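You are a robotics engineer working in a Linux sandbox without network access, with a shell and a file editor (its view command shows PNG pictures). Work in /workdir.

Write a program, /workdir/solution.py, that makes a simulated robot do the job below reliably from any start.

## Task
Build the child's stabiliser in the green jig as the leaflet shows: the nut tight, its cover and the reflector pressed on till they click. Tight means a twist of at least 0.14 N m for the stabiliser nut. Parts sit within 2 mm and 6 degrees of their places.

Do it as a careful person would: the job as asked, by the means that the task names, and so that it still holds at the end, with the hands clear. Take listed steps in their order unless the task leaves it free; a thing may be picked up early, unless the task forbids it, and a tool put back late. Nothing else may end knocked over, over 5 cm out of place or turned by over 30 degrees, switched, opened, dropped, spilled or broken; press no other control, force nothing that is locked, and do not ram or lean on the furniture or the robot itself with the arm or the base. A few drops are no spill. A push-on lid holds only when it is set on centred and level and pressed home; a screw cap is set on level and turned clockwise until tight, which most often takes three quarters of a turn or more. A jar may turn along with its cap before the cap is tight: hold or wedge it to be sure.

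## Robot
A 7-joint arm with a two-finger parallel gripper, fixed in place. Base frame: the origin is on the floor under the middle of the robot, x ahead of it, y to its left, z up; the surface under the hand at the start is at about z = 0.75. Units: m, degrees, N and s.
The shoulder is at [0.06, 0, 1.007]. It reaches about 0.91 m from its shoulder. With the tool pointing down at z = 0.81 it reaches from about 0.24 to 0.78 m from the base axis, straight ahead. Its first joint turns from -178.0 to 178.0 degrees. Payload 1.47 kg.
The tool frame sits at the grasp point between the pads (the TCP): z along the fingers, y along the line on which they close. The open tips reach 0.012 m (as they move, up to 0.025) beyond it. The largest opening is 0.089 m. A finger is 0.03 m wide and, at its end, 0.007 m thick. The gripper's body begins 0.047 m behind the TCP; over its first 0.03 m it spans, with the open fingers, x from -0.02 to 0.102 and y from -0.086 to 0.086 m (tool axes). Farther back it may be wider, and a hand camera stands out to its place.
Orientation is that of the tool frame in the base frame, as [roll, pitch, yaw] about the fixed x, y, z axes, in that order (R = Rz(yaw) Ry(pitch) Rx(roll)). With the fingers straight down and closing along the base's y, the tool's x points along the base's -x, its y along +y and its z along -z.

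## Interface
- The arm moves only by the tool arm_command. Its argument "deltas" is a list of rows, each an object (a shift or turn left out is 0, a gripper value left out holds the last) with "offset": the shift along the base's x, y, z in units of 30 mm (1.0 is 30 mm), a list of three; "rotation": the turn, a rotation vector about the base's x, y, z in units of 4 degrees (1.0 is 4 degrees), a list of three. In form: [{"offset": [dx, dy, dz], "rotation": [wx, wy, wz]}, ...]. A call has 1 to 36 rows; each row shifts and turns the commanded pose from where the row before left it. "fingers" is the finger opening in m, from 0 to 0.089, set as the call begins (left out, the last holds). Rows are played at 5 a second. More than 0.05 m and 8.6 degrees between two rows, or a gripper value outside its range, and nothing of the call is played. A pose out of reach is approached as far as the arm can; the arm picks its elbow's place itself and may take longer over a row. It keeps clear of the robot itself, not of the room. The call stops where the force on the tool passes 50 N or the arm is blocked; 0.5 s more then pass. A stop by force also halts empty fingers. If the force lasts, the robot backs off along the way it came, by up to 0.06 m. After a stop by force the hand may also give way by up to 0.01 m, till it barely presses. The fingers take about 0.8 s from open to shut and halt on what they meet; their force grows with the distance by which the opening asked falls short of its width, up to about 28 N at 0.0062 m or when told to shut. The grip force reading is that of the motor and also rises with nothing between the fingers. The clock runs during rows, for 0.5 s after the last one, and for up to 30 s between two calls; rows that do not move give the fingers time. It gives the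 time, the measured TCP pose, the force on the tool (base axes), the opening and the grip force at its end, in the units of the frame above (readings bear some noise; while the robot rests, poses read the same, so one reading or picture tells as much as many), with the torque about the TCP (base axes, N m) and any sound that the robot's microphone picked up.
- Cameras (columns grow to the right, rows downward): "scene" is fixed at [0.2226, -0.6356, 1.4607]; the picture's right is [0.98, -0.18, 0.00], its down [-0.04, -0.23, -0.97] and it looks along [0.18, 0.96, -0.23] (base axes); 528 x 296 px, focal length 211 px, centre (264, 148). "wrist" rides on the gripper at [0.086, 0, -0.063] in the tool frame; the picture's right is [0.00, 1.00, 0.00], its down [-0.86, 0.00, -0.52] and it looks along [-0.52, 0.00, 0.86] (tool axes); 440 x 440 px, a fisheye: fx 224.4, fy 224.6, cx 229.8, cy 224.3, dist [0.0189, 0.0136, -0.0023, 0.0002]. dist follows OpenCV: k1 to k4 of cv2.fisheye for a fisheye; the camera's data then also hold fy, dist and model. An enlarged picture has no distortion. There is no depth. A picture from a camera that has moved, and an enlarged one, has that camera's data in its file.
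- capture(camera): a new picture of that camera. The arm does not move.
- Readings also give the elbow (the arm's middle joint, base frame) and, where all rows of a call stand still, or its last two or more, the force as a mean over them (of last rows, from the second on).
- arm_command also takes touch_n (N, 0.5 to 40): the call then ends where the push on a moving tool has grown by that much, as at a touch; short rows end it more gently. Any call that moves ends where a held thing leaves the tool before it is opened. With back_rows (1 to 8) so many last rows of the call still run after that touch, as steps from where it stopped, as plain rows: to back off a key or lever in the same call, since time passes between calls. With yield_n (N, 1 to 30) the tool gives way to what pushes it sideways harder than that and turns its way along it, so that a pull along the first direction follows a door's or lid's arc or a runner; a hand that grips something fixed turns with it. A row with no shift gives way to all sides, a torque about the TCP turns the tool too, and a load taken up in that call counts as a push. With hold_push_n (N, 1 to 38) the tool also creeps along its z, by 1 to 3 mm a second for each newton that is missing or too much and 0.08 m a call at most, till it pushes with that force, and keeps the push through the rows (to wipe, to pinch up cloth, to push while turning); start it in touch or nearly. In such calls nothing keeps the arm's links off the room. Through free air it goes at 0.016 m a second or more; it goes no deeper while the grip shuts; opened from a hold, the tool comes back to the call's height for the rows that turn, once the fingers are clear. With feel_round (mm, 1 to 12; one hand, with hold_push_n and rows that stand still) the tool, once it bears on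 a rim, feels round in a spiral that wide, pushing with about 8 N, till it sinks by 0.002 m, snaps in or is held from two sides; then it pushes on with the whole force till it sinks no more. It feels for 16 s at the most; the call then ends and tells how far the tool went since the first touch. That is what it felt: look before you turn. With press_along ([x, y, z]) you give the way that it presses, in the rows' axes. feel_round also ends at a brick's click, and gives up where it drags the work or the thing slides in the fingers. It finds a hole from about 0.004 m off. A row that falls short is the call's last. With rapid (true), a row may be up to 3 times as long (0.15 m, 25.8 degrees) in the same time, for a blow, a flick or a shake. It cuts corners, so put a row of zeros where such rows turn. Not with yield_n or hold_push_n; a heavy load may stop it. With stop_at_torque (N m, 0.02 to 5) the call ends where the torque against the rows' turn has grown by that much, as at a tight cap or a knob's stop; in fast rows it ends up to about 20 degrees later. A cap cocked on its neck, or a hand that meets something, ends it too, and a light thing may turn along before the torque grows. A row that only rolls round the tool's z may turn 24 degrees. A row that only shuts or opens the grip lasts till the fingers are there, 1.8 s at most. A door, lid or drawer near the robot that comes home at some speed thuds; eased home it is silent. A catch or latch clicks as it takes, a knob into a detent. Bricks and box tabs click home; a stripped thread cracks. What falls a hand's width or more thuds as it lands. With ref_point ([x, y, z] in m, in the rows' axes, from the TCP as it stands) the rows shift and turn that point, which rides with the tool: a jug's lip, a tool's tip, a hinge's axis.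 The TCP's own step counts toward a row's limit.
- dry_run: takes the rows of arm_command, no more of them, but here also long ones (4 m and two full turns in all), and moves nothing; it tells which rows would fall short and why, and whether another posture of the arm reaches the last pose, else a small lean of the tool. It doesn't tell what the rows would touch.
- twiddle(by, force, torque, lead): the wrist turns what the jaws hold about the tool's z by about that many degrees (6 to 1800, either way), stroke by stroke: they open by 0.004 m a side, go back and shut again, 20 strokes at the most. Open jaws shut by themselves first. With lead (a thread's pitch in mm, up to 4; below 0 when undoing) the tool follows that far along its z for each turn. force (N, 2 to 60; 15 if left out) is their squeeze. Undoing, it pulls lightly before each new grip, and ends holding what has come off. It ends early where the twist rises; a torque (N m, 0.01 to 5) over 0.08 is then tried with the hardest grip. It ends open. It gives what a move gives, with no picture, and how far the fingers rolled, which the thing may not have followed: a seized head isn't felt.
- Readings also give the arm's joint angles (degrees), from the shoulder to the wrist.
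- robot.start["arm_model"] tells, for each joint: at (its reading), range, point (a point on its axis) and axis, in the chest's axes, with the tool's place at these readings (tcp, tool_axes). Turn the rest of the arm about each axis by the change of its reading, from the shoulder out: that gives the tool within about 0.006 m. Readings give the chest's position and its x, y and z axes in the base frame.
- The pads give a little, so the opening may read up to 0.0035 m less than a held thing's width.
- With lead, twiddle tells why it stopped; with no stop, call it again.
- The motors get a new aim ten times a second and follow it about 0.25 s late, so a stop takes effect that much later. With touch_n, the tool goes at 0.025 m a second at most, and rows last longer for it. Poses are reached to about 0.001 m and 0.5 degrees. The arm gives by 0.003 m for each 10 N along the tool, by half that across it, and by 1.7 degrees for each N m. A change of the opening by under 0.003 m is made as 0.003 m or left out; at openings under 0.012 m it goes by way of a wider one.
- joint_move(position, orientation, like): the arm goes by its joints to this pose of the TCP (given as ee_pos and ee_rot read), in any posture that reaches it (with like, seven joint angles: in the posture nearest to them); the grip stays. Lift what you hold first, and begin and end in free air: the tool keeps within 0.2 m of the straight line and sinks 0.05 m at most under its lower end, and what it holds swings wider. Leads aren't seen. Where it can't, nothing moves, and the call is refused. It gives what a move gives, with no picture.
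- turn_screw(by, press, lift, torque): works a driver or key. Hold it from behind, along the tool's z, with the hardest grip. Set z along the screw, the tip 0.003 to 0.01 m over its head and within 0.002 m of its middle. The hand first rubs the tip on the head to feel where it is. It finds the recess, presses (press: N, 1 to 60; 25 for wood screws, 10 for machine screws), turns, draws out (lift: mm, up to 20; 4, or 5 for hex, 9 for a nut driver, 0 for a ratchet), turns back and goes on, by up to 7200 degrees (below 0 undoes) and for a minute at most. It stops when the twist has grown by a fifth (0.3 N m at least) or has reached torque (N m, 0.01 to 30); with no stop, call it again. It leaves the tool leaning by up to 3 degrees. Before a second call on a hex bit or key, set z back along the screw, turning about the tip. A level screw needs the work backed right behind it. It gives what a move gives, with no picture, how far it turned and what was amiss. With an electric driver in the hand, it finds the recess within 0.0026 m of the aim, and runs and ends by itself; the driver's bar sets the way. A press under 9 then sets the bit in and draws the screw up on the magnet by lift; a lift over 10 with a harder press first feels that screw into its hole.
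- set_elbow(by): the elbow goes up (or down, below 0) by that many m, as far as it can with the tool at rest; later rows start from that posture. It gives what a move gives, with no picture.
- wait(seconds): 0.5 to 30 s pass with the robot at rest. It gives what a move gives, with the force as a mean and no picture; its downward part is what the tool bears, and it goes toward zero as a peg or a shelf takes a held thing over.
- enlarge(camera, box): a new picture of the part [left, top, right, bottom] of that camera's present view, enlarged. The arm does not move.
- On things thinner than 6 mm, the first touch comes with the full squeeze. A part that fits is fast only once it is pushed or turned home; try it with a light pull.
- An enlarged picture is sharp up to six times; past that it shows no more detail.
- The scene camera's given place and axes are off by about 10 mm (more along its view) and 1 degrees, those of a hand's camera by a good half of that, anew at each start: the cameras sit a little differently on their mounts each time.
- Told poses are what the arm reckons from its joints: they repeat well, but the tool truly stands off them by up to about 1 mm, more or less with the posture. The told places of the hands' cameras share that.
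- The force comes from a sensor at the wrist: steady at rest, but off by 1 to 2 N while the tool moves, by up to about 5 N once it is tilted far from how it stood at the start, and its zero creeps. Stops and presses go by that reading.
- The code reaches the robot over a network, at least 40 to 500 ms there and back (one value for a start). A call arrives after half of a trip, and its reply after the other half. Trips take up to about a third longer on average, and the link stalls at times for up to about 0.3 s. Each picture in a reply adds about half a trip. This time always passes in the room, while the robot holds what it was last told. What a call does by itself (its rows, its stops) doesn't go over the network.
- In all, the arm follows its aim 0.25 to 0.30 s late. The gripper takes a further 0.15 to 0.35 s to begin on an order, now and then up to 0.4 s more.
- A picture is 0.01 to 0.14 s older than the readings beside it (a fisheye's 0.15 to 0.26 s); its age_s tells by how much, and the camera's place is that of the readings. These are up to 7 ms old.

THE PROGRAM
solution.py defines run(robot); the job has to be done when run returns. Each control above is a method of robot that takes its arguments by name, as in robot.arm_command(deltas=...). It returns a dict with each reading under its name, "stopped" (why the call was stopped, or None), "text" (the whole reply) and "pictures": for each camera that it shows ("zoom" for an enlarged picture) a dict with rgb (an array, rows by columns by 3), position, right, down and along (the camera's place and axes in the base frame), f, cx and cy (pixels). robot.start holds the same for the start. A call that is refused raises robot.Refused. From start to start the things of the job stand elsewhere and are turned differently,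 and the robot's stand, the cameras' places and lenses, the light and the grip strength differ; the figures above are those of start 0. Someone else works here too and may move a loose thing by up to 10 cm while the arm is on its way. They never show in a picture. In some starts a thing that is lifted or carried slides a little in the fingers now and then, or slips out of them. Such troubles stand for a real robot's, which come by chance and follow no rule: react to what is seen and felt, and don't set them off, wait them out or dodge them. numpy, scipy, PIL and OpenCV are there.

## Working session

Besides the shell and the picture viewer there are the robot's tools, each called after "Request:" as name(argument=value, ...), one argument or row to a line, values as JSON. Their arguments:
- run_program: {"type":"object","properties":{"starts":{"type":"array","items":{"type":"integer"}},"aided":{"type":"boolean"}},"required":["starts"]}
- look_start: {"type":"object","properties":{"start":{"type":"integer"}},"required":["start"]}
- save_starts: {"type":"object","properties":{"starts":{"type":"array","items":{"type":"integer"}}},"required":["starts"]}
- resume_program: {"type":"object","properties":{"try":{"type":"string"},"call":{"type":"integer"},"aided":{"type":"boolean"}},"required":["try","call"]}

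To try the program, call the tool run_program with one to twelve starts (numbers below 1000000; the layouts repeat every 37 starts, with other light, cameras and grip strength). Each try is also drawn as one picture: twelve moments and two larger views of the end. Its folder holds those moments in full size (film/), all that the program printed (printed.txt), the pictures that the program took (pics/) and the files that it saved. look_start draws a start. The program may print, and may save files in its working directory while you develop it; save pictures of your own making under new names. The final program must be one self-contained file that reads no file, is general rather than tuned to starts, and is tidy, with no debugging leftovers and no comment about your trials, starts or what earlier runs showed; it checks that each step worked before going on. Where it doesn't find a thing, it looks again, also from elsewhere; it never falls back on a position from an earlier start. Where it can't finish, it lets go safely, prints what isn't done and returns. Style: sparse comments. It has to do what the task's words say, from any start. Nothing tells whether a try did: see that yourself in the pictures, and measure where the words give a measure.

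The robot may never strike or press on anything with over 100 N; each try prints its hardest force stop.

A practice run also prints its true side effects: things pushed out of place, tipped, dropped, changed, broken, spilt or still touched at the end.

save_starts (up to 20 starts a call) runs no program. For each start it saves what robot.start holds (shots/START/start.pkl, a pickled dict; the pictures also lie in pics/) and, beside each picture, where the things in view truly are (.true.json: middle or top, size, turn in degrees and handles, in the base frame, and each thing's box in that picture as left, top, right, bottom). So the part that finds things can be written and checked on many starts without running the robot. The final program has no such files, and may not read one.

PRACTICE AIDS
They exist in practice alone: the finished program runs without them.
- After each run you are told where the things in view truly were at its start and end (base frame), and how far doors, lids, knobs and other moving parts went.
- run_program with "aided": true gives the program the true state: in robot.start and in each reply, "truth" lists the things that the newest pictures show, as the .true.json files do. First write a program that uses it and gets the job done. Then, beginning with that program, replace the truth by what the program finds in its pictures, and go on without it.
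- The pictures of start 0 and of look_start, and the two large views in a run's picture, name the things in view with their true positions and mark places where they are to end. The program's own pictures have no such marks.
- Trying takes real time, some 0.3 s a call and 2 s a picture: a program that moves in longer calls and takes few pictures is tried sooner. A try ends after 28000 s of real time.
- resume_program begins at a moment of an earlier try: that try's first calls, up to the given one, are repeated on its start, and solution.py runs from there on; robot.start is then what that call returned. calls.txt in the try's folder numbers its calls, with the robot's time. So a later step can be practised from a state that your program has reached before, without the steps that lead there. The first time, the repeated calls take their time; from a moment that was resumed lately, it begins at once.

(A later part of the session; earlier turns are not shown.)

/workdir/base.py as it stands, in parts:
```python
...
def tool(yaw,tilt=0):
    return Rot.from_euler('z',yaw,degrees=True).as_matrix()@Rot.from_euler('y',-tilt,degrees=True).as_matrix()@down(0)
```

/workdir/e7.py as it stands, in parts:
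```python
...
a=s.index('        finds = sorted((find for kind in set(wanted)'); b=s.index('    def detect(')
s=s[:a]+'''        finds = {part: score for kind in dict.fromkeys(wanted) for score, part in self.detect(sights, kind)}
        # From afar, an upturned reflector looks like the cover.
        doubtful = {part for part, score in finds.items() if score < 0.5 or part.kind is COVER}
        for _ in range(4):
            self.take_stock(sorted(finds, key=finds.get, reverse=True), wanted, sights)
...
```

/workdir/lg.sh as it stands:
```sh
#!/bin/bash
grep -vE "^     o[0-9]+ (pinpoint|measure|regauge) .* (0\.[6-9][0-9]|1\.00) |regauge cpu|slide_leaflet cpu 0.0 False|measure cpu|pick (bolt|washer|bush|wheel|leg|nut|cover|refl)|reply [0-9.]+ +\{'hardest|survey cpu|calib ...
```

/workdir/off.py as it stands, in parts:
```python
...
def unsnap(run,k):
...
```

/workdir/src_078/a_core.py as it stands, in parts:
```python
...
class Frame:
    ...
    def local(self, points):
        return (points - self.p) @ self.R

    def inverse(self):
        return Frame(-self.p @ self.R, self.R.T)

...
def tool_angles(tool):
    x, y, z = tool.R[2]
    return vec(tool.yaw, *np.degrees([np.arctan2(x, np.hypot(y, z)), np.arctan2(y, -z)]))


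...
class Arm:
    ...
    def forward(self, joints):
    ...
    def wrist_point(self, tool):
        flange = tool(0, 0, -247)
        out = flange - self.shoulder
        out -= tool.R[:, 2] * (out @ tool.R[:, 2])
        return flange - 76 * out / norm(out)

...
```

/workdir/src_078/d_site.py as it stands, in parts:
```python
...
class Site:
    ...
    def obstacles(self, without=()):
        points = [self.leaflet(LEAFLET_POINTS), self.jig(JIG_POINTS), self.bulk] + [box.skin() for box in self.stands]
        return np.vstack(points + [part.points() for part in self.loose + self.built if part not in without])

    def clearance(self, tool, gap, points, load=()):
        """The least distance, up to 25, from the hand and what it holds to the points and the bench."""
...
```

Request:
run_program(
  starts=[147,148,149,150,151,152,153,154,155,156,157,158],
)

```text
start 147: the program ran to its end; ended at 924 s after 345 calls; force stops 0; side effects: none; picture: runs/079_start147/film.png
truly, at the start (base frame, m): stabiliser axle bolt middle [0.282, 0.529, 0.782], turned -123.0 degrees; stabiliser washer middle [0.554, 0.213, 0.771], turned -47.0 degrees; brass wheel bush middle [0.44, 0.315, 0.767], turned -140.0 degrees; pink stabiliser wheel middle [0.376, 0.667, 0.766], turned -54.0 degrees; stabiliser washer middle [0.584, 0.181, 0.771], turned -47.0 degrees; white stabiliser leg middle [0.676, 0.229, 0.79], turned -51.0 degrees; stabiliser washer middle [0.615, 0.148, 0.771], turned -47.0 degrees; stabiliser nut middle [0.207, 0.657, 0.754], turned 145.0 degrees; black nut cover middle [0.237, 0.553, 0.759], turned -96.0 degrees
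truly, at the end (base frame, m): pink stabiliser wheel middle [0.46, 0.417, 0.788], turned -32.0 degrees; stabiliser washer middle [0.459, 0.417, 0.807], turned -10.0 degrees; white stabiliser leg middle [0.514, 0.363, 0.828], turned -45.0 degrees; stabiliser washer middle [0.46, 0.417, 0.813], turned 20.0 degrees; black nut cover middle [0.46, 0.417, 0.824], turned -89.0 degrees; round orange reflector middle [0.49, 0.387, 0.814], turned -68.0 degrees; washer peg board middle [0.584, 0.181, 0.762], turned -47.0 degrees; stabiliser leaflet middle [0.623, 0.486, 0.883], turned -45.0 degrees; leg rest middle [0.672, 0.234, 0.778], turned -51.0 degrees; reflector rest middle [0.778, 0.254, 0.756], turned -45.0 degrees
The stabiliser is built.

start 148: the program ran to its end; ended at 859 s after 348 calls; force stops 0; side effects: none; picture: runs/079_start148/film.png
truly, at the start (base frame, m): stabiliser axle bolt middle [0.354, 0.504, 0.782], turned -68.0 degrees; stabiliser washer middle [0.576, 0.135, 0.771], turned -44.0 degrees; brass wheel bush middle [0.424, 0.278, 0.767], turned -174.0 degrees; pink stabiliser wheel middle [0.371, 0.655, 0.766], turned -114.0 degrees; stabiliser washer middle [0.608, 0.104, 0.771], turned -44.0 degrees; white stabiliser leg middle [0.699, 0.15, 0.79], turned -46.0 degrees; stabiliser washer middle [0.64, 0.072, 0.771], turned -44.0 degrees; stabiliser nut middle [0.267, 0.482, 0.754], turned 152.0 degrees; black nut cover middle [0.393, 0.458, 0.759], turned -144.0 degrees; round orange reflector middle [0.473, 0.3, 0.765], turned 63.0 degrees; stabiliser leaflet middle [0.625, 0.425, 0.883], turned -44.0 degrees
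truly, at the end (base frame, m): pink stabiliser wheel middle [0.46, 0.347, 0.788], turned -103.0 degrees; stabiliser washer middle [0.46, 0.347, 0.807], turned -10.0 degrees; white stabiliser leg middle [0.514, 0.292, 0.828], turned -45.0 degrees; stabiliser washer middle [0.46, 0.346, 0.813], turned 27.0 degrees; black nut cover middle [0.46, 0.346, 0.824], turned -109.0 degrees; round orange reflector middle [0.49, 0.316, 0.814], turned 124.0 degrees; stabiliser leaflet middle [0.625, 0.425, 0.883], turned -44.0 degrees; washer peg board middle [0.608, 0.104, 0.762], turned -44.0 degrees; leg rest middle [0.695, 0.154, 0.778], turned -46.0 degrees; reflector rest middle [0.778, 0.184, 0.756], turned -45.0 degrees; hand brush middle [0.884, 0.106, 0.789], turned 50.0 degrees
The stabiliser is built.

start 149: the program ran to its end; ended at 900 s after 345 calls; force stops 0; side effects: none; picture: runs/079_start149/film.png
truly, at the start (base frame, m): stabiliser axle bolt middle [0.245, 0.682, 0.782], turned -150.0 degrees; stabiliser washer middle [0.619, 0.256, 0.771], turned -37.0 degrees; brass wheel bush middle [0.49, 0.337, 0.767], turned -85.0 degrees; pink stabiliser wheel middle [0.337, 0.782, 0.766], turned -37.0 degrees; stabiliser washer middle [0.655, 0.228, 0.771], turned -37.0 degrees; white stabiliser leg middle [0.701, 0.295, 0.79], turned -50.0 degrees; stabiliser washer middle [0.691, 0.201, 0.771], turned -37.0 degrees; stabiliser nut middle [0.55, 0.458, 0.754], turned 81.0 degrees; black nut cover middle [0.249, 0.602, 0.759], turned 150.0 degrees; round orange reflector middle [0.624, 0.386, 0.757], turned -45.0 degrees; stabiliser leaflet middle [0.627, 0.57, 0.883], turned -45.0 degrees; washer peg board middle [0.655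, 0.228, 0.762], turned -37.0 degrees; leg rest middle [0.697, 0.3, 0.778], turned -50.0 degrees
truly, at the end (base frame, m): pink stabiliser wheel middle [0.459, 0.488, 0.788], turned 23.0 degrees; stabiliser washer middle [0.46, 0.488, 0.807], turned -13.0 degrees; white stabiliser leg middle [0.514, 0.434, 0.828], turned -45.0 degrees; stabiliser washer middle [0.46, 0.488, 0.813], turned 19.0 degrees; black nut cover middle [0.46, 0.488, 0.824], turned 154.0 degrees; round orange reflector middle [0.49, 0.458, 0.814], turned 101.0 degrees; stabiliser leaflet middle [0.627, 0.57, 0.883], turned -45.0 degrees; washer peg board middle [0.655, 0.228, 0.762], turned -37.0 degrees; leg rest middle [0.697, 0.3, 0.778], turned -50.0 degrees; reflector rest middle [0.778, 0.325, 0.756], turned -45.0 degrees
The stabiliser is built.

start 150: the program ran to its end; ended at 937 s after 359 calls; force stops 0; side effects: none; picture: runs/079_start150/film.png
truly, at the start (base frame, m): stabiliser axle bolt middle [0.325, 0.552, 0.782], turned -26.0 degrees; stabiliser washer middle [0.579, 0.141, 0.771], turned -53.0 degrees; brass wheel bush middle [0.378, 0.607, 0.767], turned 52.0 degrees; pink stabiliser wheel middle [0.244, 0.706, 0.766], turned 43.0 degrees; white stabiliser leg middle [0.677, 0.168, 0.79], turned -55.0 degrees; stabiliser nut middle [0.318, 0.487, 0.754], turned 50.0 degrees; black nut cover middle [0.421, 0.274, 0.759], turned 119.0 degrees; round orange reflector middle [0.56, 0.296, 0.758], turned -85.0 degrees; stabiliser leaflet middle [0.592, 0.464, 0.883], turned -45.0 degrees
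truly, at the end (base frame, m): pink stabiliser wheel middle [0.424, 0.382, 0.788], turned 44.0 degrees; stabiliser washer middle [0.424, 0.382, 0.807], turned -13.0 degrees; white stabiliser leg middle [0.478, 0.328, 0.828], turned -45.0 degrees; stabiliser washer middle [0.425, 0.382, 0.813], turned 14.0 degrees; black nut cover middle [0.424, 0.382, 0.824], turned -176.0 degrees; round orange reflector middle [0.454, 0.352, 0.814], turned -169.0 degrees; washer peg board middle [0.606, 0.105, 0.762], turned -53.0 degrees; stabiliser leaflet middle [0.592, 0.464, 0.883], turned -45.0 degrees; leg rest middle [0.674, 0.172, 0.778], turned -55.0 degrees; reflector rest middle [0.743, 0.219, 0.756], turned -45.0 degrees
reflector: the reflector is not where it seemed to be
The stabiliser is built.

start 151: the program ran to its end; ended at 1147 s after 439 calls; force stops 0; side effects: none; picture: runs/079_start151/film.png
truly, at the start (base frame, m): stabiliser axle bolt middle [0.051, 0.67, 0.782], turned -110.0 degrees; stabiliser washer middle [0.442, 0.255, 0.771], turned -62.0 degrees; brass wheel bush middle [0.333, 0.47, 0.767], turned -19.0 degrees; pink stabiliser wheel middle [0.181, 0.765, 0.766], turned 166.0 degrees; stabiliser washer middle [0.463, 0.215, 0.771], turned -62.0 degrees; white stabiliser leg middle [0.544, 0.252, 0.79], turned -45.0 degrees; stabiliser nut middle [0.242, 0.517, 0.754], turned -164.0 degrees; black nut cover middle [0.162, 0.525, 0.759], turned -88.0 degrees; stabiliser leaflet middle [0.45, 0.535, 0.883], turned -45.0 degrees
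truly, at the end (base frame, m): stabiliser washer middle [0.283, 0.452, 0.813], turned -15.0 degrees; pink stabiliser wheel middle [0.283, 0.453, 0.788], turned 177.0 degrees; white stabiliser leg middle [0.337, 0.398, 0.828], turned -45.0 degrees; stabiliser washer middle [0.283, 0.453, 0.807], turned -12.0 degrees; black nut cover middle [0.283, 0.452, 0.824], turned -90.0 degrees; round orange reflector middle [0.313, 0.422, 0.814], turned -133.0 degrees; stabiliser leaflet middle [0.45, 0.535, 0.883], turned -45.0 degrees; washer peg board middle [0.462, 0.215, 0.762], turned -62.0 degrees; leg rest middle [0.54, 0.256, 0.778], turned -45.0 degrees; reflector rest middle [0.601, 0.29, 0.756], turned -45.0 degrees; hand brush middle [0.707, 0.212, 0.789], turned 50.0 degrees
reflector: the move ended early
reflector: the fingers cannot close on the reflector where it lay
The stabiliser is built.

start 152: the program ran to its end; ended at 766 s after 326 calls; force stops 0; side effects: none; picture: runs/079_start152/film.png
truly, at the start (base frame, m): stabiliser axle bolt middle [0.217, 0.735, 0.782], turned -33.0 degrees; stabiliser washer middle [0.596, 0.212, 0.771], turned -43.0 degrees; brass wheel bush middle [0.332, 0.538, 0.767], turned -13.0 degrees; pink stabiliser wheel middle [0.281, 0.638, 0.766], turned -132.0 degrees; stabiliser washer middle [0.629, 0.181, 0.771], turned -43.0 degrees; white stabiliser leg middle [0.646, 0.278, 0.79], turned -42.0 degrees; stabiliser washer middle [0.661, 0.15, 0.771], turned -43.0 degrees; stabiliser nut middle [0.334, 0.462, 0.754], turned -31.0 degrees; black nut cover middle [0.426, 0.343, 0.759], turned 152.0 degrees; round orange reflector middle [0.789, 0.343, 0.757], turned -149.0 degrees
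truly, at the end (base frame, m): pink stabiliser wheel middle [0.424, 0.452, 0.788], turned -130.0 degrees; stabiliser washer middle [0.424, 0.453, 0.807], turned -12.0 degrees; white stabiliser leg middle [0.479, 0.399, 0.828], turned -45.0 degrees; stabiliser washer middle [0.425, 0.452, 0.813], turned 28.0 degrees; black nut cover middle [0.424, 0.452, 0.824], turned -146.0 degrees; round orange reflector middle [0.455, 0.423, 0.814], turned -93.0 degrees; leg rest middle [0.614, 0.254, 0.778], turned -67.0 degrees; washer peg board middle [0.603, 0.164, 0.762], turned -50.0 degrees; stabiliser leaflet middle [0.592, 0.535, 0.883], turned -45.0 degrees; reflector rest middle [0.743, 0.29, 0.756], turned -45.0 degrees
The stabiliser is built.

start 153: the program ran to its end; ended at 215 s after 110 calls; force stops 8, the hardest at 62 N; side effects: none; picture: runs/079_start153/film.png
truly, at the start (base frame, m): stabiliser axle bolt middle [0.492, 0.379, 0.782], turned 101.0 degrees; stabiliser washer middle [0.524, 0.187, 0.771], turned -49.0 degrees; brass wheel bush middle [0.32, 0.443, 0.767], turned 44.0 degrees; pink stabiliser wheel middle [0.205, 0.668, 0.766], turned -126.0 degrees; stabiliser washer middle [0.554, 0.153, 0.771], turned -49.0 degrees; white stabiliser leg middle [0.638, 0.206, 0.79], turned -54.0 degrees; stabiliser washer middle [0.584, 0.119, 0.771], turned -49.0 degrees; stabiliser nut middle [0.275, 0.532, 0.754], turned -111.0 degrees; black nut cover middle [0.168, 0.55, 0.759], turned 66.0 degrees; round orange reflector middle [0.469, 0.235, 0.757], turned -53.0 degrees; washer peg board middle [0.554, 0.153, 0.762], turned -49.0 degrees
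truly, at the end (base frame, m): stabiliser axle bolt middle [0.492, 0.379, 0.782], turned 101.0 degrees; brass wheel bush middle [0.32, 0.443, 0.767], turned 44.0 degrees; pink stabiliser wheel middle [0.205, 0.668, 0.766], turned -126.0 degrees; white stabiliser leg middle [0.638, 0.206, 0.79], turned -54.0 degrees; stabiliser nut middle [0.275, 0.532, 0.754], turned -111.0 degrees; black nut cover middle [0.168, 0.55, 0.759], turned 66.0 degrees; washer peg board middle [0.554, 0.153, 0.762], turned -49.0 degrees; stabiliser leaflet middle [0.556, 0.5, 0.883], turned -45.0 degrees; leg rest middle [0.635, 0.211, 0.778], turned -54.0 degrees; reflector rest middle [0.707, 0.255, 0.756], turned -45.0 degrees
bolt: the move ended early
bolt: the move ended early
bolt: the move ended early
bolt: the move ended early
bolt: the move ended early
bolt: the move ended early
bolt: the move ended early
Not done: bolt, first washer, bush, wheel, second washer, leg, third washer, nut, cover, reflector (bolt: too many attempts)

start 154: the program ran to its end; ended at 974 s after 382 calls; force stops 0; side effects: none; picture: runs/079_start154/film.png
truly, at the start (base frame, m): stabiliser axle bolt middle [0.606, -0.261, 0.782], turned 149.0 degrees; stabiliser washer middle [0.198, -0.604, 0.771], turned -132.0 degrees; brass wheel bush middle [0.479, -0.402, 0.767], turned -105.0 degrees; pink stabiliser wheel middle [0.7, -0.353, 0.766], turned -78.0 degrees; stabiliser washer middle [0.168, -0.638, 0.771], turned -132.0 degrees; white stabiliser leg middle [0.213, -0.713, 0.79], turned -137.0 degrees; stabiliser washer middle [0.138, -0.671, 0.771], turned -132.0 degrees; stabiliser nut middle [0.293, -0.507, 0.754], turned -4.0 degrees; black nut cover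 middle [0.373, -0.564, 0.759], turned 36.0 degrees; round orange reflector middle [0.237, -0.547, 0.757], turned -101.0 degrees; washer peg board middle [0.168, -0.638, 0.762], turned -132.0 degrees; leg rest middle [0.217, -0.709, 0.778], turned -137.0 degrees; stabiliser leaflet middle [0.5, -0.627, 0.883], turned -135.0 degrees; reflector rest middle [0.255, -0.778, 0.756], turned -135.0 degrees
truly, at the end (base frame, m): pink stabiliser wheel middle [0.418, -0.46, 0.788], turned -4.0 degrees; stabiliser washer middle [0.417, -0.459, 0.807], turned -109.0 degrees; white stabiliser leg middle [0.363, -0.514, 0.828], turned -135.0 degrees; stabiliser washer middle [0.417, -0.46, 0.813], turned -63.0 degrees; black nut cover middle [0.417, -0.46, 0.824], turned -29.0 degrees; round orange reflector middle [0.387, -0.49, 0.814], turned -85.0 degrees; washer peg board middle [0.168, -0.637, 0.762], turned -132.0 degrees; stabiliser leaflet middle [0.5, -0.627, 0.883], turned -135.0 degrees; leg rest middle [0.217, -0.709, 0.778], turned -137.0 degrees; reflector rest middle [0.255, -0.778, 0.756], turned -135.0 degrees
wheel: the wheel is no longer where it was
wheel: the wheel is not in the fingers
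The stabiliser is built.

start 155: the program ran to its end; ended at 934 s after 363 calls; force stops 0; side effects: none; picture: runs/079_start155/film.png
truly, at the start (base frame, m): stabiliser axle bolt middle [0.473, 0.285, 0.782], turned -65.0 degrees; stabiliser washer middle [0.576, 0.21, 0.771], turned -37.0 degrees; brass wheel bush middle [0.431, 0.325, 0.767], turned -60.0 degrees; pink stabiliser wheel middle [0.225, 0.644, 0.766], turned -155.0 degrees; white stabiliser leg middle [0.707, 0.205, 0.79], turned -49.0 degrees; stabiliser nut middle [0.343, 0.517, 0.754], turned 164.0 degrees; black nut cover middle [0.395, 0.533, 0.759], turned 15.0 degrees; round orange reflector middle [0.52, 0.342, 0.765], turned 111.0 degrees
truly, at the end (base frame, m): pink stabiliser wheel middle [0.459, 0.417, 0.788], turned -153.0 degrees; white stabiliser leg middle [0.514, 0.363, 0.828], turned -45.0 degrees; stabiliser washer middle [0.459, 0.417, 0.813], turned 21.0 degrees; black nut cover middle [0.46, 0.417, 0.824], turned 82.0 degrees; round orange reflector middle [0.49, 0.387, 0.814], turned 141.0 degrees; washer peg board middle [0.612, 0.183, 0.762], turned -37.0 degrees; stabiliser leaflet middle [0.634, 0.486, 0.883], turned -44.0 degrees; leg rest middle [0.703, 0.209, 0.778], turned -49.0 degrees; reflector rest middle [0.778, 0.254, 0.756], turned -45.0 degrees
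wheel: the wheel is no longer where it was
The stabiliser is built.

start 156: the program ran to its end; ended at 842 s after 350 calls; force stops 0; side effects: none; picture: runs/079_start156/film.png
truly, at the start (base frame, m): stabiliser axle bolt middle [0.368, 0.407, 0.782], turned 62.0 degrees; brass wheel bush middle [0.279, 0.534, 0.767], turned 43.0 degrees; pink stabiliser wheel middle [0.338, 0.775, 0.766], turned -13.0 degrees; white stabiliser leg middle [0.665, 0.265, 0.79], turned -49.0 degrees; black nut cover middle [0.391, 0.533, 0.759], turned 167.0 degrees
truly, at the end (base frame, m): pink stabiliser wheel middle [0.424, 0.453, 0.788], turned 27.0 degrees; white stabiliser leg middle [0.478, 0.399, 0.828], turned -45.0 degrees; stabiliser washer middle [0.424, 0.452, 0.813], turned 27.0 degrees; black nut cover middle [0.424, 0.453, 0.824], turned -178.0 degrees; round orange reflector middle [0.454, 0.423, 0.814], turned -17.0 degrees; washer peg board middle [0.578, 0.237, 0.762], turned -33.0 degrees; stabiliser leaflet middle [0.592, 0.535, 0.883], turned -45.0 degrees; leg rest middle [0.661, 0.269, 0.778], turned -49.0 degrees; reflector rest middle [0.743, 0.289, 0.756], turned -44.0 degrees
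The stabiliser is built.

start 157: the program ran to its end; ended at 1066 s after 383 calls; force stops 0; side effects: none; picture: runs/079_start157/film.png
truly, at the start (base frame, m): stabiliser axle bolt middle [0.291, 0.756, 0.782], turned 48.0 degrees; stabiliser washer middle [0.376, 0.258, 0.771], turned -37.0 degrees; brass wheel bush middle [0.205, 0.535, 0.767], turned 127.0 degrees; pink stabiliser wheel middle [0.09, 0.636, 0.766], turned -61.0 degrees; stabiliser washer middle [0.412, 0.231, 0.771], turned -37.0 degrees; white stabiliser leg middle [0.499, 0.267, 0.79], turned -45.0 degrees; stabiliser washer middle [0.448, 0.204, 0.771], turned -37.0 degrees; stabiliser nut middle [0.244, 0.723, 0.754], turned 144.0 degrees; black nut cover middle [0.132, 0.49, 0.759], turned 134.0 degrees; round orange reflector middle [0.613, 0.207, 0.757], turned -177.0 degrees; stabiliser leaflet middle [0.447, 0.517, 0.883], turned -47.0 degrees; washer peg board middle [0.412, 0.231, 0.762], turned -37.0 degrees
truly, at the end (base frame, m): pink stabiliser wheel middle [0.283, 0.453, 0.788], turned -80.0 degrees; stabiliser washer middle [0.283, 0.453, 0.807], turned -9.0 degrees; white stabiliser leg middle [0.337, 0.399, 0.828], turned -45.0 degrees; stabiliser washer middle [0.283, 0.452, 0.813], turned 9.0 degrees; black nut cover middle [0.283, 0.453, 0.824], turned 127.0 degrees; round orange reflector middle [0.313, 0.423, 0.814], turned -78.0 degrees; stabiliser leaflet middle [0.447, 0.517, 0.883], turned -47.0 degrees; washer peg board middle [0.412, 0.231, 0.762], turned -37.0 degrees; leg rest middle [0.495, 0.271, 0.778], turned -45.0 degrees
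reflector: the reflector is no longer where it was
reflector: the reflector is not where it seemed to be
The stabiliser is built.

start 158: the program ran to its end; ended at 914 s after 355 calls; force stops 0; side effects: none; picture: runs/079_start158/film.png
truly, at the start (base frame, m): stabiliser axle bolt middle [0.287, 0.442, 0.782], turned 172.0 degrees; stabiliser washer middle [0.527, 0.159, 0.771], turned -55.0 degrees; brass wheel bush middle [0.248, 0.457, 0.767], turned -39.0 degrees; pink stabiliser wheel middle [0.176, 0.68, 0.766], turned -43.0 degrees; stabiliser washer middle [0.553, 0.122, 0.771], turned -55.0 degrees; white stabiliser leg middle [0.601, 0.188, 0.79], turned -44.0 degrees; stabiliser washer middle [0.579, 0.086, 0.771], turned -55.0 degrees; stabiliser nut middle [0.365, 0.251, 0.754], turned 36.0 degrees; black nut cover middle [0.214, 0.489, 0.759], turned 52.0 degrees; round orange reflector middle [0.45, 0.197, 0.757], turned 147.0 degrees; stabiliser leaflet middle [0.521, 0.464, 0.883], turned -45.0 degrees; washer peg board middle [0.553, 0.122, 0.762], turned -55.0 degrees; leg rest middle [0.597, 0.192, 0.778], turned -44.0 degrees
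truly, at the end (base frame, m): pink stabiliser wheel middle [0.354, 0.382, 0.788], turned -50.0 degrees; stabiliser washer middle [0.354, 0.382, 0.807], turned -11.0 degrees; white stabiliser leg middle [0.408, 0.327, 0.828], turned -45.0 degrees; stabiliser washer middle [0.354, 0.381, 0.813], turned 10.0 degrees; black nut cover middle [0.354, 0.382, 0.824], turned 59.0 degrees; round orange reflector middle [0.384, 0.351, 0.814], turned -128.0 degrees; stabiliser leaflet middle [0.521, 0.464, 0.883], turned -45.0 degrees; washer peg board middle [0.553, 0.122, 0.762], turned -55.0 degrees; leg rest middle [0.597, 0.192, 0.778], turned -44.0 degrees; reflector rest middle [0.672, 0.219, 0.756], turned -45.0 degrees; hand brush middle [0.778, 0.142, 0.789], turned 50.0 degrees
wheel: the wheel is no longer where it was
The stabiliser is built.
```

```bash
cd /workdir; ./lg.sh 079_start153 260 | head -50; tail -40 runs/079_start153/calls.txt | cut -c1-200
```

```text
 reply 54.2 {'OOR': 'row 1'} [25. 20. 30. 109. -12. 54. -75.]
 reply 63.0 {'OOR': 'row 1'} [2. 18. 54. 114. -17. 57. -11.]
 reply 77.6 {'OOR': 'row 1'} [174. -39. -110. 107. -41. 65. -56.]
 POSTURE True [174. -40. -110. 107. -42. 65. -56.] [-0. 53. -83.]
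 reply 94.7 {'OOR': 'row 1'} [29. 11. 24. 115. -6. 55. -18.]
 o001 best_of cover 0.89 [-249.2 -63.4 0.1] lean 0 moved [0. 0.1 -0.1]
 o002 best_of cover 0.89 [-249.2 -63.4 0.1] lean 0 moved [0.2 0. -0.1]
STEP bolt t=170.5 s1
 o003 best_of bolt 0.97 [100.2 46.9 0.] lean 0 moved [-0.1 0.1 -0.1]
 o004 best_of bolt 0.97 [100.2 46.9 0.] lean 0 moved [-0. 0.3 -0.]
 plan_pick cpu 0.2 bolt angles [101. 0. 0.] gap 24 room 8.0 pad [0. -0. 10.9]
 reply 180.5 stopped in row 5: the force on the tool passed its limit at 51 N (the readings are from after the stop); the c {} 
 TROUBLE in pick the move ended early s2
 reply 184.5 stopped in row 3: the force on the tool passed its limit at 62 N (the readings are from after the stop); the c {} 
 TROUBLE in measure the move ended early s3
 TROUBLE in pick the move ended early 
 reply 188.4 stopped in row 2: the force on the tool passed its limit at 53 N (the readings are from after the stop); the c {} 
 TROUBLE in measure the move ended early s4
 TROUBLE in pick the move ended early 
 reply 192.2 stopped in row 2: the force on the tool passed its limit at 53 N (the readings are from after the stop); the c {} 
 TROUBLE in measure the move ended early s5
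 TROUBLE in pick the move ended early 
 reply 196.1 stopped in row 2: the force on the tool passed its limit at 52 N (the readings are from after the stop); the c {} 
 TROUBLE in measure the move ended early s6
 TROUBLE in pick the move ended early 
 reply 199.9 stopped in row 2: the force on the tool passed its limit at 54 N (the readings are from after the stop); the c {} 
 TROUBLE in measure the move ended early s7
 TROUBLE in pick the move ended early 
 reply 203.7 stopped in row 2: the force on the tool passed its limit at 53 N (the readings are from after the stop); the c {} 
 TROUBLE in measure the move ended early s8
 TROUBLE in pick the move ended early 
 reply 205.4 the force on the tool passed its limit at 50 N (the readings are from after the stop); the commanded pose is n {} 
END 0
71 123.7 s enlarge
72 126.3 s arm_command
73 126.4 s enlarge
74 129.4 s arm_command
75 129.5 s enlarge
76 132.6 s arm_command
77 132.7 s enlarge
78 169.1 s arm_command
79 169.2 s enlarge
80 170.5 s wait
81 175.0 s arm_command
82 175.1 s enlarge
83 178.9 s arm_command
84 180.5 s arm_command
85 181.6 s wait
86 183.2 s arm_command
87 184.5 s arm_command
88 185.6 s wait
89 187.2 s arm_command
90 188.4 s arm_command
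91 189.5 s wait
92 191.2 s arm_command
93 192.2 s arm_command
94 193.3 s wait
95 195.0 s arm_command
96 196.1 s arm_command
97 197.2 s wait
98 198.8 s arm_command
99 199.9 s arm_command
100 201.0 s wait
101 202.6 s arm_command
102 203.7 s arm_command
103 204.8 s wait
104 205.4 s wait
105 208.0 s arm_command
106 210.6 s arm_command
107 210.7 s enlarge
108 212.2 s arm_command
109 214.8 s arm_command
110 214.9 s enlarge
```

View /workdir/runs/079_start153/film.png

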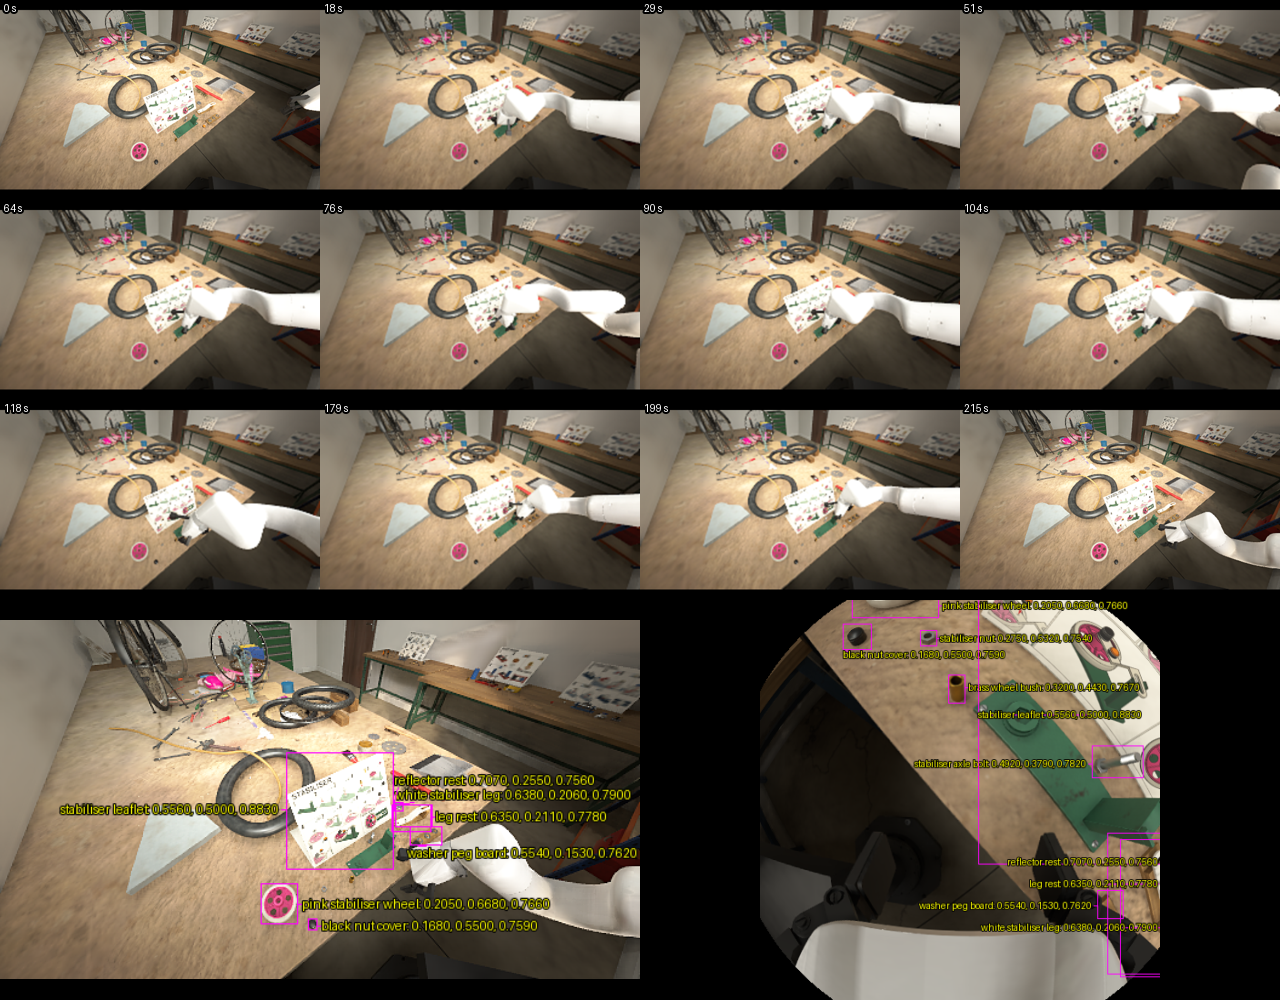

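```bash
cd /workdir && ./lg.sh 079_start152 220 | grep -E "survey|STEP|seek|TROUBLE|push|reply" | head -40; grep survey runs/079_start152/log.txt | cut -c1-300; cat src/a_core.py | sed -n 95,357p
```

```text
 reply 52.6 {'OOR': 'row 1'} [26. 29. 31. 97. -17. 59. -73.]
 reply 61.4 {'OOR': 'row 1'} [17. 23. 40. 102. -17. 61. -12.]
 reply 76.4 {'OOR': 'row 1'} [65. 26. -16. 97. 8. 58. -89.]
 reply 85.2 {'OOR': 'row 1'} [76. 20. -28. 103. 10. 60. -31.]
STEP bolt t=159.8 s1
 push 4 foot [-0. 0.3 12.3] F [0.2 0.4 0.3] gap 10.0
STEP first washer t=200.9 s2
STEP bush t=250.0 s3
 push 4 foot [-0.4 -0. 21.8] F [0.1 0. 0.5] gap 15.2
STEP wheel t=292.1 s4
 push 4 foot [-0.2 -0.1 21.] F [0.5 0.2 0.2] gap 29.6
STEP second washer t=337.1 s5
STEP leg t=378.2 s6
 push 4 foot [0.2 -0.1 58.4] F [0.3 -0.1 -1.] gap 26.0
STEP third washer t=423.4 s7
STEP nut t=464.2 s8
 push 4 foot [0.1 0.2 73.1] F [0.8 0.3 0.2] gap 16.8
 reply 571.3 {'fingers rolled': 1140.0, 'strokes': 7} 
 reply 657.6 the twist at the wrist rose to the torque asked for {'fingers rolled': 1023.0, 'strokes': 8} 
STEP cover t=661.7 s9
 push 4 foot [0.3 0.6 66.] F [0.3 0.1 0.5] gap 25.2
 reply 699.6 {'heard': 'snap'} 
 push 30 foot [0.3 1.9 63.2] F [-3.2 -5.3 17.2] gap 25.2
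STEP reflector t=705.5 s10
 push 4 foot [42.3 0.5 58.8] F [-0.3 -0.3 0.9] gap 22.8
 reply 750.4 {'heard': 'snap'} 
 push 30 foot [42.5 0.8 57.5] F [-5.2 -6.1 22.4] gap 22.8
  survey cpu 35.3 bolt[-345,55,0] wash[336,-48,20] wash[381,-47,20] wash[291,-50,20] bush[-126,-5,0] whee[-234,31,0] leg[187,33,20] nut[-70,-57,0] cove[79,-77,0] refl[336,179,0] clutter 263 bulk 671
    return norm(np.maximum(out, 0)) + np.minimum(out.max(-1), 0)


class Box:
    def __init__(self, x, y, z, frame=Frame((0, 0, 0))):
        self.span, self.frame = np.sort(vec(x, y, z)), frame
        self.middle, self.half = self.span.mean(1), np.ptp(self.span, axis=1) / 2

    def at(self, frame):
        return Box(*self.span, frame * self.frame)

    def distance(self, points):
        return box_distance(self.frame.local(points), self.middle, self.half)

    def hides(self, eye, points, margin=0.0):
        eye = self.frame.local(eye)
        way = self.frame.local(points) - eye + 1e-9
        a, b = (self.span[:, 0] - margin - eye) / way, (self.span[:, 1] + margin - eye) / way
        return np.maximum(np.minimum(a, b).max(-1), 0) < np.minimum(np.maximum(a, b).min(-1), 1)

    def skin(self, step=6.0):
        axes = [np.linspace(lo, hi, int(np.ceil((hi - lo) / step)) + 1) for lo, hi in self.span]
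        grid = np.stack(np.meshgrid(*axes), -1).reshape(-1, 3)
        return self.frame(grid[((grid == self.span[:, 0]) | (grid == self.span[:, 1])).any(1)])


def drum(radius, low, high):
    """Points on the wall and top of an upright cylinder."""
    rims = [(radius, z) for z in np.linspace(low, high, int((high - low) / 6) + 2)]
    rims += [(r, high) for r in np.arange(0.1, radius, 6)]
    return np.vstack([ring(r, z, int(r * 1.5) + 6)[:, :3] for r, z in rims])


# Outlines are rows of a point and its tangent.
def ring(radius, z, n=48, start=0.0, end=360.0, x=0.0):
    a = np.radians(start + (np.arange(n) + 0.5) * (end - start) / n)
    return np.c_[x + radius * np.cos(a), radius * np.sin(a), np.full(n, z), -np.sin(a), np.cos(a), np.zeros(n)]


def line(a, b, n=10):
    a, b = vec(*a), vec(*b)
    return np.c_[a + np.linspace(0.1, 0.9, n)[:, None] * (b - a), np.tile((b - a) / norm(b - a), (n, 1))]


def hexagon(flats, z):
    corners = ring(flats / 3 ** 0.5, z, 6)[:, :3]
    return np.vstack([line(corners[k - 1], corners[k], 8) for k in range(6)])


def facing(outline, eye, slope=0):
    """The points of an anticlockwise outline whose face the eye sees. The slope is that of the face's
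    normal: 0 on an outer wall, 90 on a top and 180 in a bore."""
    normals = np.cos(np.radians(slope)) * np.cross(outline[:, 3:], UP) + np.sin(np.radians(slope)) * UP
    return outline[(normals * (eye - outline[:, :3])).sum(1) > 0]


def circles(eye, *edges):
    """What the eye sees of a round thing's edges, each given by its radius, height and slope."""
    return np.vstack([facing(ring(radius, z, int(np.clip(5 * radius, 32, 64))), eye, slope) for radius, z, slope in edges])


def flanks(radius, low, high, eye, n=12):
    """The two side lines of an upright cylinder."""
    away = np.hypot(eye[0], eye[1])
    if away < radius + 25:
        return np.zeros((0, 6))
    angles = np.radians(bearing(eye)) + vec(-1, 1) * np.arccos(radius / away)
    feet = radius * np.c_[np.cos(angles), np.sin(angles)]
    return np.vstack([line((*f, low), (*f, high), n) for f in feet])


# ---------------------------------------------------------------- the arm

def tip_depth(gap):
    """How far the fingertips reach beyond the tool's origin."""
    return np.sqrt(55.0 ** 2 - (gap / 2 - 9.0) ** 2) - 30.0


# The gripper's body, the wrist and the camera.
HAND_BODY = [Box((-22, 27), (-53, 53), (-78, -47)), Box((-28, 28), (-53, 53), (-95, -78)), Box((-39, 39), (-53, 53), (-160, -95)),
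             Box((-62, -30), (-18, 18), (-130, -78)), Box((-48, 48), (-62, 62), (-300, -160)),
             Box((66, 108), (-15, 15), (-88, -46)), Box((30, 90), (-7, 7), (-125, -70))]


@lru_cache(None)
def finger_boxes(gap, side=1):
    """A finger from its tip to its root, then its bent outer link in slices."""
    tip, inner = tip_depth(gap), gap / 2
    swing = np.radians(60.5) - np.arcsin((inner - 9) / 55)
    elbow = 35 + 55.5 * np.cos(swing), -91 + 55.5 * np.sin(swing)
    sizes = [(15.5, inner + 8, tip - 16, tip), (16, inner + 15, tip - 44, tip - 16), (17, inner + 24, -50, tip - 44)]
    cuts = np.linspace(-95, tip - 44, 8)
    for low, high in zip(cuts, cuts[1:]):
        outer = np.interp(np.clip(elbow[1], low, high), (-98, elbow[1] - 3, elbow[1] + 6, tip - 44), (46, elbow[0], elbow[0], inner + 19))
        sizes.append((9, outer + 1, low, high))
    return [Box((-x, x), (side * inner, side * outer), z) for x, outer, *z in sizes]


@lru_cache(None)
def half_hand(gap):
    """The middles and half sizes of the boxes on one side of the hand."""
    boxes = finger_boxes(gap) + HAND_BODY
    return np.array([box.middle for box in boxes]), np.array([box.half for box in boxes])


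def told_pose(reply):
    return Frame(vec(*reply["ee_pos"]) * 1000, Rotation.from_euler("xyz", reply["ee_rot"], degrees=True).as_matrix())


class Arm:
    """Poses are corrected for the offsets between the joints' readings and their true angles."""

    def __init__(self, robot):
        self.robot, self.clicks = robot, 0
        self.offsets, self.drift = np.zeros(7), np.zeros(3)
        self.aim = told_pose(robot.start)
        model = robot.start["arm_model"]
        chest = vec(*robot.start["chest position"]) * 1000
        self.zero, self.limits = vec(*model["at"]), np.array(model["range"])
        self.pivots = np.array(model["point"]) * 1000 + chest
        self.axes = np.array(model["axis"]) / norm(np.array(model["axis"]))[:, None]
        self.home = Frame(vec(*model["tcp"]) * 1000 + chest, self.aim.R)
        self.shoulder = self.pivots[0]
        self.read(robot.start)

    def read(self, reply):
        self.reply, told = reply, told_pose(reply)
        self.gap = reply["finger_gap"] * 1000
        self.joints = vec(*reply["joint angles"])
        self.tool = self.correction(self.joints, self.offsets) * told
        self.aim, self.drift = self.aim.moved(self.tool.p - told.p - self.drift), self.tool.p - told.p
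        self.clicks += any(sound in str(reply.get("heard")) for sound in ("snap", "click"))
        return reply

    def forward(self, joints):
        chain, pivots, axes = Frame((0, 0, 0)), [], []
        for pivot, axis, angle in zip(self.pivots, self.axes, joints - self.zero):
            pivots.append(chain(pivot))
            axes.append(chain.R @ axis)
            R = turn(*axis * angle)
            chain = chain * Frame(pivot - R @ pivot, R)
        return chain * self.home, np.array(pivots), np.array(axes)

    def correction(self, joints, offsets):
        return self.forward(joints + offsets)[0] * self.forward(joints)[0].inverse()

    def wrist_roll(self, tool):
        return wrap(bearing(tool.p - self.shoulder) - tool.yaw)

    def wrist_point(self, tool):
        flange = tool(0, 0, -247)
        out = flange - self.shoulder
        out -= tool.R[:, 2] * (out @ tool.R[:, 2])
        return flange - 76 * out / norm(out)

    def stretch(self, tool):
        return norm(self.wrist_point(tool) - self.shoulder)

    def wrist_angles(self, tool):
        """About how the last three joints stand for this pose, with the elbow up."""
        out = self.wrist_point(tool) - self.shoulder
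        span = norm(out)
        droop = np.degrees(np.arccos(np.clip((351 ** 2 + span ** 2 - 298 ** 2) / (702 * span), -1, 1)) - np.arcsin(out[2] / span)) + 12.75
        along, aside, above = tool.R[:, 2] @ turn(0, 0, bearing(out)) @ turn(0, droop, 0)
        hinge = np.cross(turn(0, 0, bearing(out)) @ turn(0, droop, 0)[:, 0], tool.R[:, 2]) @ tool.R
        return np.degrees([np.arctan2(aside, -above), np.arccos(along), np.arctan2(-hinge[0], -hinge[1])])

    def reaches(self, tool, slack=0):
        (twist, bend, roll), (_, tilt, cant) = self.wrist_angles(tool), tool_angles(tool)
        return 230 - slack < self.stretch(tool) < 641 + 0.4 * slack and abs(self.wrist_roll(tool)) < 158 + slack \
            and abs(twist) < 95 + slack and bend > 24 - slack and abs(roll) < 160 + slack and tilt < 72 + slack / 4 and abs(cant) < 50

    def tangled(self):
        return abs(self.joints[6] - self.wrist_angles(self.tool)[2]) > 60 or self.joints[5] < 5 or abs(self.joints[2]) > 95

    def raise_elbow(self):
        """The arm lets its elbow sink sideways to spare the wrist, which brings the forearm near the bench."""
        elbow, wrist = self.forward(self.joints)[1][3:5] - self.shoulder
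        if abs(np.cross(wrist, elbow)[2]) / norm(wrist[:2]) > 120 and elbow[2] < 170:
            self.move_elbow(250)

    def move_elbow(self, rise):
        self.read(self.robot.set_elbow(by=rise / 1000))
        self.rest()

    def pulled_in(self, tool):
        inward = (self.shoulder - tool.p) * (1, 1, 0)
        for _ in range(4):
            tool = tool.moved(inward / norm(inward) * max(0, self.stretch(tool) - 640) * 1.2)
        return tool

    def posture(self, tool, swivel):
        """Joint angles for the pose with the elbow up, swung aside by about that much."""
        joints = vec(bearing(tool.p - self.shoulder) - 0.8 * swivel, 20, swivel, 90, 0, 70, self.wrist_roll(tool))
        for _ in range(40):
            now, pivots, axes = self.forward(joints)
            miss = np.r_[tool.p - now.p, 300 * np.radians(turn_of(tool.R @ now.R.T))]
            J = np.r_[np.cross(axes, now.p - pivots).T, 300 * axes.T]
            step = np.degrees(J.T @ np.linalg.solve(J @ J.T + 100 * np.eye(6), miss))
            joints = np.clip(joints + step * min(1, 20 / (np.abs(step).max() + 1e-9)), *self.limits.T)
        return joints

    def swing_to(self, tool, swivel):
        angles = Rotation.from_matrix(tool.R).as_euler("xyz", degrees=True)
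        self.read(self.robot.joint_move(position=(tool.p / 1000).tolist(), orientation=angles.tolist(),
                                        like=self.posture(tool, swivel).tolist()))
        self.aim = self.tool

    def between(self, a, b, step, angle=8.0):
        """Poses from a to b that turn the way round the wrist allows."""
        angles, sweep = tool_angles(a), tool_angles(b) - tool_angles(a)
        sweep[0] = wrap(bearing(b.p - self.shoulder) - bearing(a.p - self.shoulder)) - self.wrist_roll(b) + self.wrist_roll(a)
        n = int(max(norm(b.p - a.p) / step, norm(sweep) / angle)) + 1
        return [tool_frame(a.p + (b.p - a.p) * k / n, *angles + sweep * k / n) for k in range(1, n)] + [b]

    def play(self, steps, **options):
        """Runs steps of shift and turn; tells whether they all ran."""
        rows = []
        for shift, spin in steps:
            n = int(max(norm(shift) / 49, norm(spin) / 8.5)) + 1
            rows += [{"offset": (shift / n / 30).tolist(), "rotation": (spin / n / 4).tolist()}] * n
        for k in range(0, len(rows), 36):
            if self.read(self.robot.arm_command(deltas=rows[k:k + 36], **options))["stopped"]:
                self.aim = self.tool
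                return False
        # The tool scatters round its aim, so each reading corrects the aim only in part.
        miss = self.tool.p - self.aim.p - sum(shift for shift, _ in steps)
        self.aim = self.tool.moved(-0.7 * miss * (norm(miss) < 2))
        return True

    def follow(self, poses, **options):
        steps = [(b.p - a.p, turn_of(b.R @ a.R.T)) for a, b in zip([self.aim] + poses, poses)]
        return self.play(steps + still(2), **options)

    def move(self, tool, step=35.0, **options):
        return self.follow(self.between(self.aim, tool, step), **options)

    def shift(self, by, step=20.0, **options):
        n = int(norm(by) / step) + 1
        return self.play([(by / n, np.zeros(3))] * n + still(2), **options)

    def fingers(self, gap):
        rows = 4 + int(abs(gap - self.gap) / 20)
        self.play(still(rows), fingers=min(gap, OPEN) / 1000)

    def twiddle(self, **options):
        """Turns what is between the fingers, then draws them off it and unwinds the wrist."""
        reply = self.read(self.robot.twiddle(**options))
        self.aim = self.tool
        self.shift(UP * 25)
        excess = self.joints[6] - np.clip(self.joints[6], -100, 100)
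        rows = int(abs(excess) / 8) + 1
        self.play([(np.zeros(3), UP * excess / rows)] * rows + still(2))
        return reply

    def rest(self):
        self.read(self.robot.wait(seconds=0.5))


def still(rows):
    return [(np.zeros(3), np.zeros(3))] * rows
```

```bash
cd /workdir && ls runs/079_start153/film runs/079_start153/*.jpg; grep -E "survey|calibrate" runs/079_start153/log.txt | cut -c1-300; grep "reply 18[04]" runs/079_start153/log.txt; cat > t1.py <<'Q'
from off import *
for k in (1,2,3,4,8):
    s=unsnap('079_start153',k); a=s.arm
    print(k,s.jig.local(a.tool.p),tool_angles(s.jig.inverse()*a.tool),a.gap,a.joints, 'clear',s.clearance(a.tool,a.gap,s.obstacles()), 'wrist',s.jig.local(a.wrist_point(a.tool)))
    print('   piv',s.jig.local(a.forward(a.joints)[1][3:]).round().tolist())
print(s.jig.p,s.jig.yaw,s.jig.local(s.leaflet.p),s.jig.local(a.shoulder))
Q
python3 t1.py; cat src/c_things.py
```

```text
runs/079_start153/end.jpg
runs/079_start153/o001_cover_best_of_89.jpg
runs/079_start153/o002_cover_best_of_89.jpg
runs/079_start153/o003_bolt_best_of_97.jpg
runs/079_start153/o004_bolt_best_of_97.jpg

runs/079_start153/film:
00_0s.png
01_18s.png
02_29s.png
03_51s.png
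04_64s.png
05_76s.png
06_90s.png
07_104s.png
08_118s.png
09_179s.png
10_199s.png
11_215s.png
  calibrate cpu 8.3 (array([388.2, 416.1, 749.7]), np.float64(-45.3), array([ 0., -4., -3.,  1.,  6.,  1.,  0.]))
  survey cpu 42.8 bolt[99,48,0] wash[258,-66,20] wash[347,-71,20] wash[302,-69,20] bush[-66,-30,0] whee[-309,46,0] leg[251,40,20] nut[-162,-1,0] cove[-249,-63,0] refl[184,-72,0] clutter 230 bulk 655
      reply 180.5 stopped in row 5: the force on the tool passed its limit at 51 N (the readings are from after the stop); the c {} 
      reply 184.5 stopped in row 3: the force on the tool passed its limit at 62 N (the readings are from after the stop); the c {} 
1 [-189.1   -77.25   91.94] [168.51  14.91  -0.2 ] 88.9 [ 37.8  16.2  33.8 125.7   5.8  32.1 -58.1] clear 25.0 wrist [ -96.41 -157.87  319.3 ]
   piv [[51.0, -400.0, 527.0], [-101.0, -160.0, 320.0], [-101.0, -160.0, 320.0], [-151.0, -84.0, 236.0]]
2 [130.62   4.34 115.52] [138.12   1.63   0.1 ] 38.6 [ 22.4  18.8  16.  111.4  -5.1  49.6 -52.1] clear -0.3363294037749398 wrist [125.75 -76.02 361.09]
   piv [[106.0, -389.0, 518.0], [131.0, -76.0, 361.0], [131.0, -76.0, 361.0], [134.0, 2.0, 265.0]]
3 [132.26   3.29 119.32] [135.92   4.03  -0.2 ] 38.199999999999996 [ 21.   17.7  16.5 112.8  -2.1  48.  -52.7] clear -0.6120670658586853 wrist [134.43 -83.32 362.79]
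   piv [[107.0, -395.0, 521.0], [136.0, -83.0, 362.0], [136.0, -83.0, 362.0], [140.0, -3.0, 268.0]]
4 [132.18   3.5  120.12] [136.62   3.23  -0.7 ] 38.199999999999996 [ 21.   18.1  16.6 111.8  -2.7  49.5 -52.9] clear -0.697574136522455 wrist [133.68 -79.08 364.99]
   piv [[107.0, -393.0, 520.0], [137.0, -79.0, 364.0], [137.0, -79.0, 364.0], [140.0, -1.0, 270.0]]
8 [133.16   3.37 123.62] [134.22   3.73  -2.  ] 37.8 [ 20.3  18.2  16.9 110.9  -1.4  51.  -51.7] clear -0.27608720892369476 wrist [139.4  -77.29 369.06]
   piv [[109.0, -393.0, 520.0], [141.0, -78.0, 369.0], [141.0, -78.0, 369.0], [144.0, -0.0, 273.0]]
[388.2  416.12 749.66] -45.27954995204676 [59.71 81.06  0.  ] [  65.02 -526.    257.34]
# ---------------------------------------------------------------- the things

# The jig's frame lies on the bench under the socket, with x towards the post.
PLATE = Box((-42, 168), (-30, 30), (0, 8))
POST = Box((127, 143), (-19, 19), (8, 102))
BOSS_TOP = 18.0
BENCH_FRONT = -121.0
SCREWS = vec((-33, -21, 8), (-33, 21, 8), (159, -21, 8), (159, 21, 8))
JIG_POINTS = np.vstack([Box((-42, 168), (-30, 30), (8, 8)).skin(5), POST.skin(5), drum(20, 8, 13), drum(17, 13, BOSS_TOP)])


def socket_shape(eye):
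    return np.vstack([ring(16.9, BOSS_TOP), hexagon(17.6, BOSS_TOP)])


def jig_shape(eye):
    corners = [(-41.7, -29.8, 7.8), (167.6, -29.8, 7.8), (167.6, 29.8, 7.8), (-41.7, 29.8, 7.8)]
    rim = np.vstack([line(corners[k - 1], corners[k], (14, 44)[k % 2]) for k in range(4)])
    foot = facing(rim, eye) * (1, 1, 0, 1, 1, 1)
    edges = np.vstack([socket_shape(eye), facing(rim, eye, 180), foot])
    return edges[~POST.hides(eye, edges[:, :3], 1.0)]


# The leaflet's frame lies in its sheet, at the middle of the lower edge, with y up the page.
SHEET = Box((-213, 213), (-4, 306), (-3, 1))
SHEET_SLOPE = Frame((0, 0, 3.5), turn(60, 0, 0))
LEAFLET_FOOT = Box((-210, 210), (0, 196), (0, 2))
LEAFLET_POINTS = np.vstack([SHEET_SLOPE(Box((-210, 210), (-3, 303), (0, 0)).skin(8)), Box((-210, 210), (160, 196), (2, 2)).skin(10)])


def sheet_shape(eye):
    corners = [(-210, 220, 0), (-210, 0, 0), (210, 0, 0), (210, 220, 0)]
    edges = np.vstack([line(a, b, 40) for a, b in zip(corners, corners[1:])])
    return np.c_[SHEET_SLOPE(edges[:, :3]), edges[:, 3:] @ SHEET_SLOPE.R.T]


def greenness(view):
    red, yellow, _ = tints(view.smooth)
    return ramp(-red, 0.08, 0.2) * ramp(yellow, 0.0, 0.1)


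def spot_jig(view, level):
    """The place of a green plate of the jig's size in a wide picture, which way round unknown."""
    points = ground((*view.eye.p[:2], level + 6), 0, 520, 520, 4.0)
    seen = view.shows(points)
    green = view.sample(greenness(view), view.project(points)) * seen
    bare = view.sample(ramp(tints(view.smooth)[0], 0.03, 0.09), view.project(points)) * seen
    best = (0.0, None)
    for yaw in range(0, 180, 4):
        x, y = np.abs(np.moveaxis(ground((0, 0, 0), -yaw, 132, 132, 4.0)[..., :2], -1, 0))
        inside, around = (x < 100) & (y < 27), (x < 122) & (y < 49) & ((x > 108) | (y > 35))
        score = cv2.filter2D(green, -1, inside / inside.sum()) * cv2.filter2D(bare, -1, around / around.sum())
        if score.max() > best[0]:
            middle = points.reshape(-1, 3)[score.argmax()]
            best = (score.max(), upright((*middle[:2], level), yaw))
    return best[1] if best[0] > 0.45 else None


def spot_leaflet(view, near, bench_tint, reach, swing):
    """The leaflet's place, searched for round the frame given, or None."""
    red, yellow, light = tints(view.smooth)
    paper = ramp(red + yellow - sum(bench_tint[:2]), -0.12, -0.24) * ramp(red, -0.15, -0.08) * ramp(light - bench_tint[2], -0.5, -0.2)
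    edges = sheet_shape(None)
    outward = np.cross(edges[:, 3:], SHEET_SLOPE.R[:, 2])
    scores, frames = [], [near]
    for step, turn_step in ((10, 3.0), (3, 1.0)):
        best, shifts = (0.0, frames[-1]), grid_of(reach, step)
        for angle in np.arange(-swing, swing + 0.1, turn_step):
            frame = frames[-1] * upright((0, 0, 0), angle)
            inner, outer = (view.sample(paper, view.project(frame(edges[::2, :3] + side * outward[::2]) + shifts[:, None]))
                            for side in (-step - 3, step + 3))
            score = (inner * (1 - outer)).mean(1)
            if score.max() > best[0]:
                best = (score.max(), frame.moved(shifts[score.argmax()]))
        scores.append(best[0])
        frames.append(best[1])
        reach, swing = 12, 3
    return fit([view], sheet_shape, frames[-1], (4, 4, 0, 0, 0, 1.5), (4, 2))[0] if max(scores) > 0.4 else None
```

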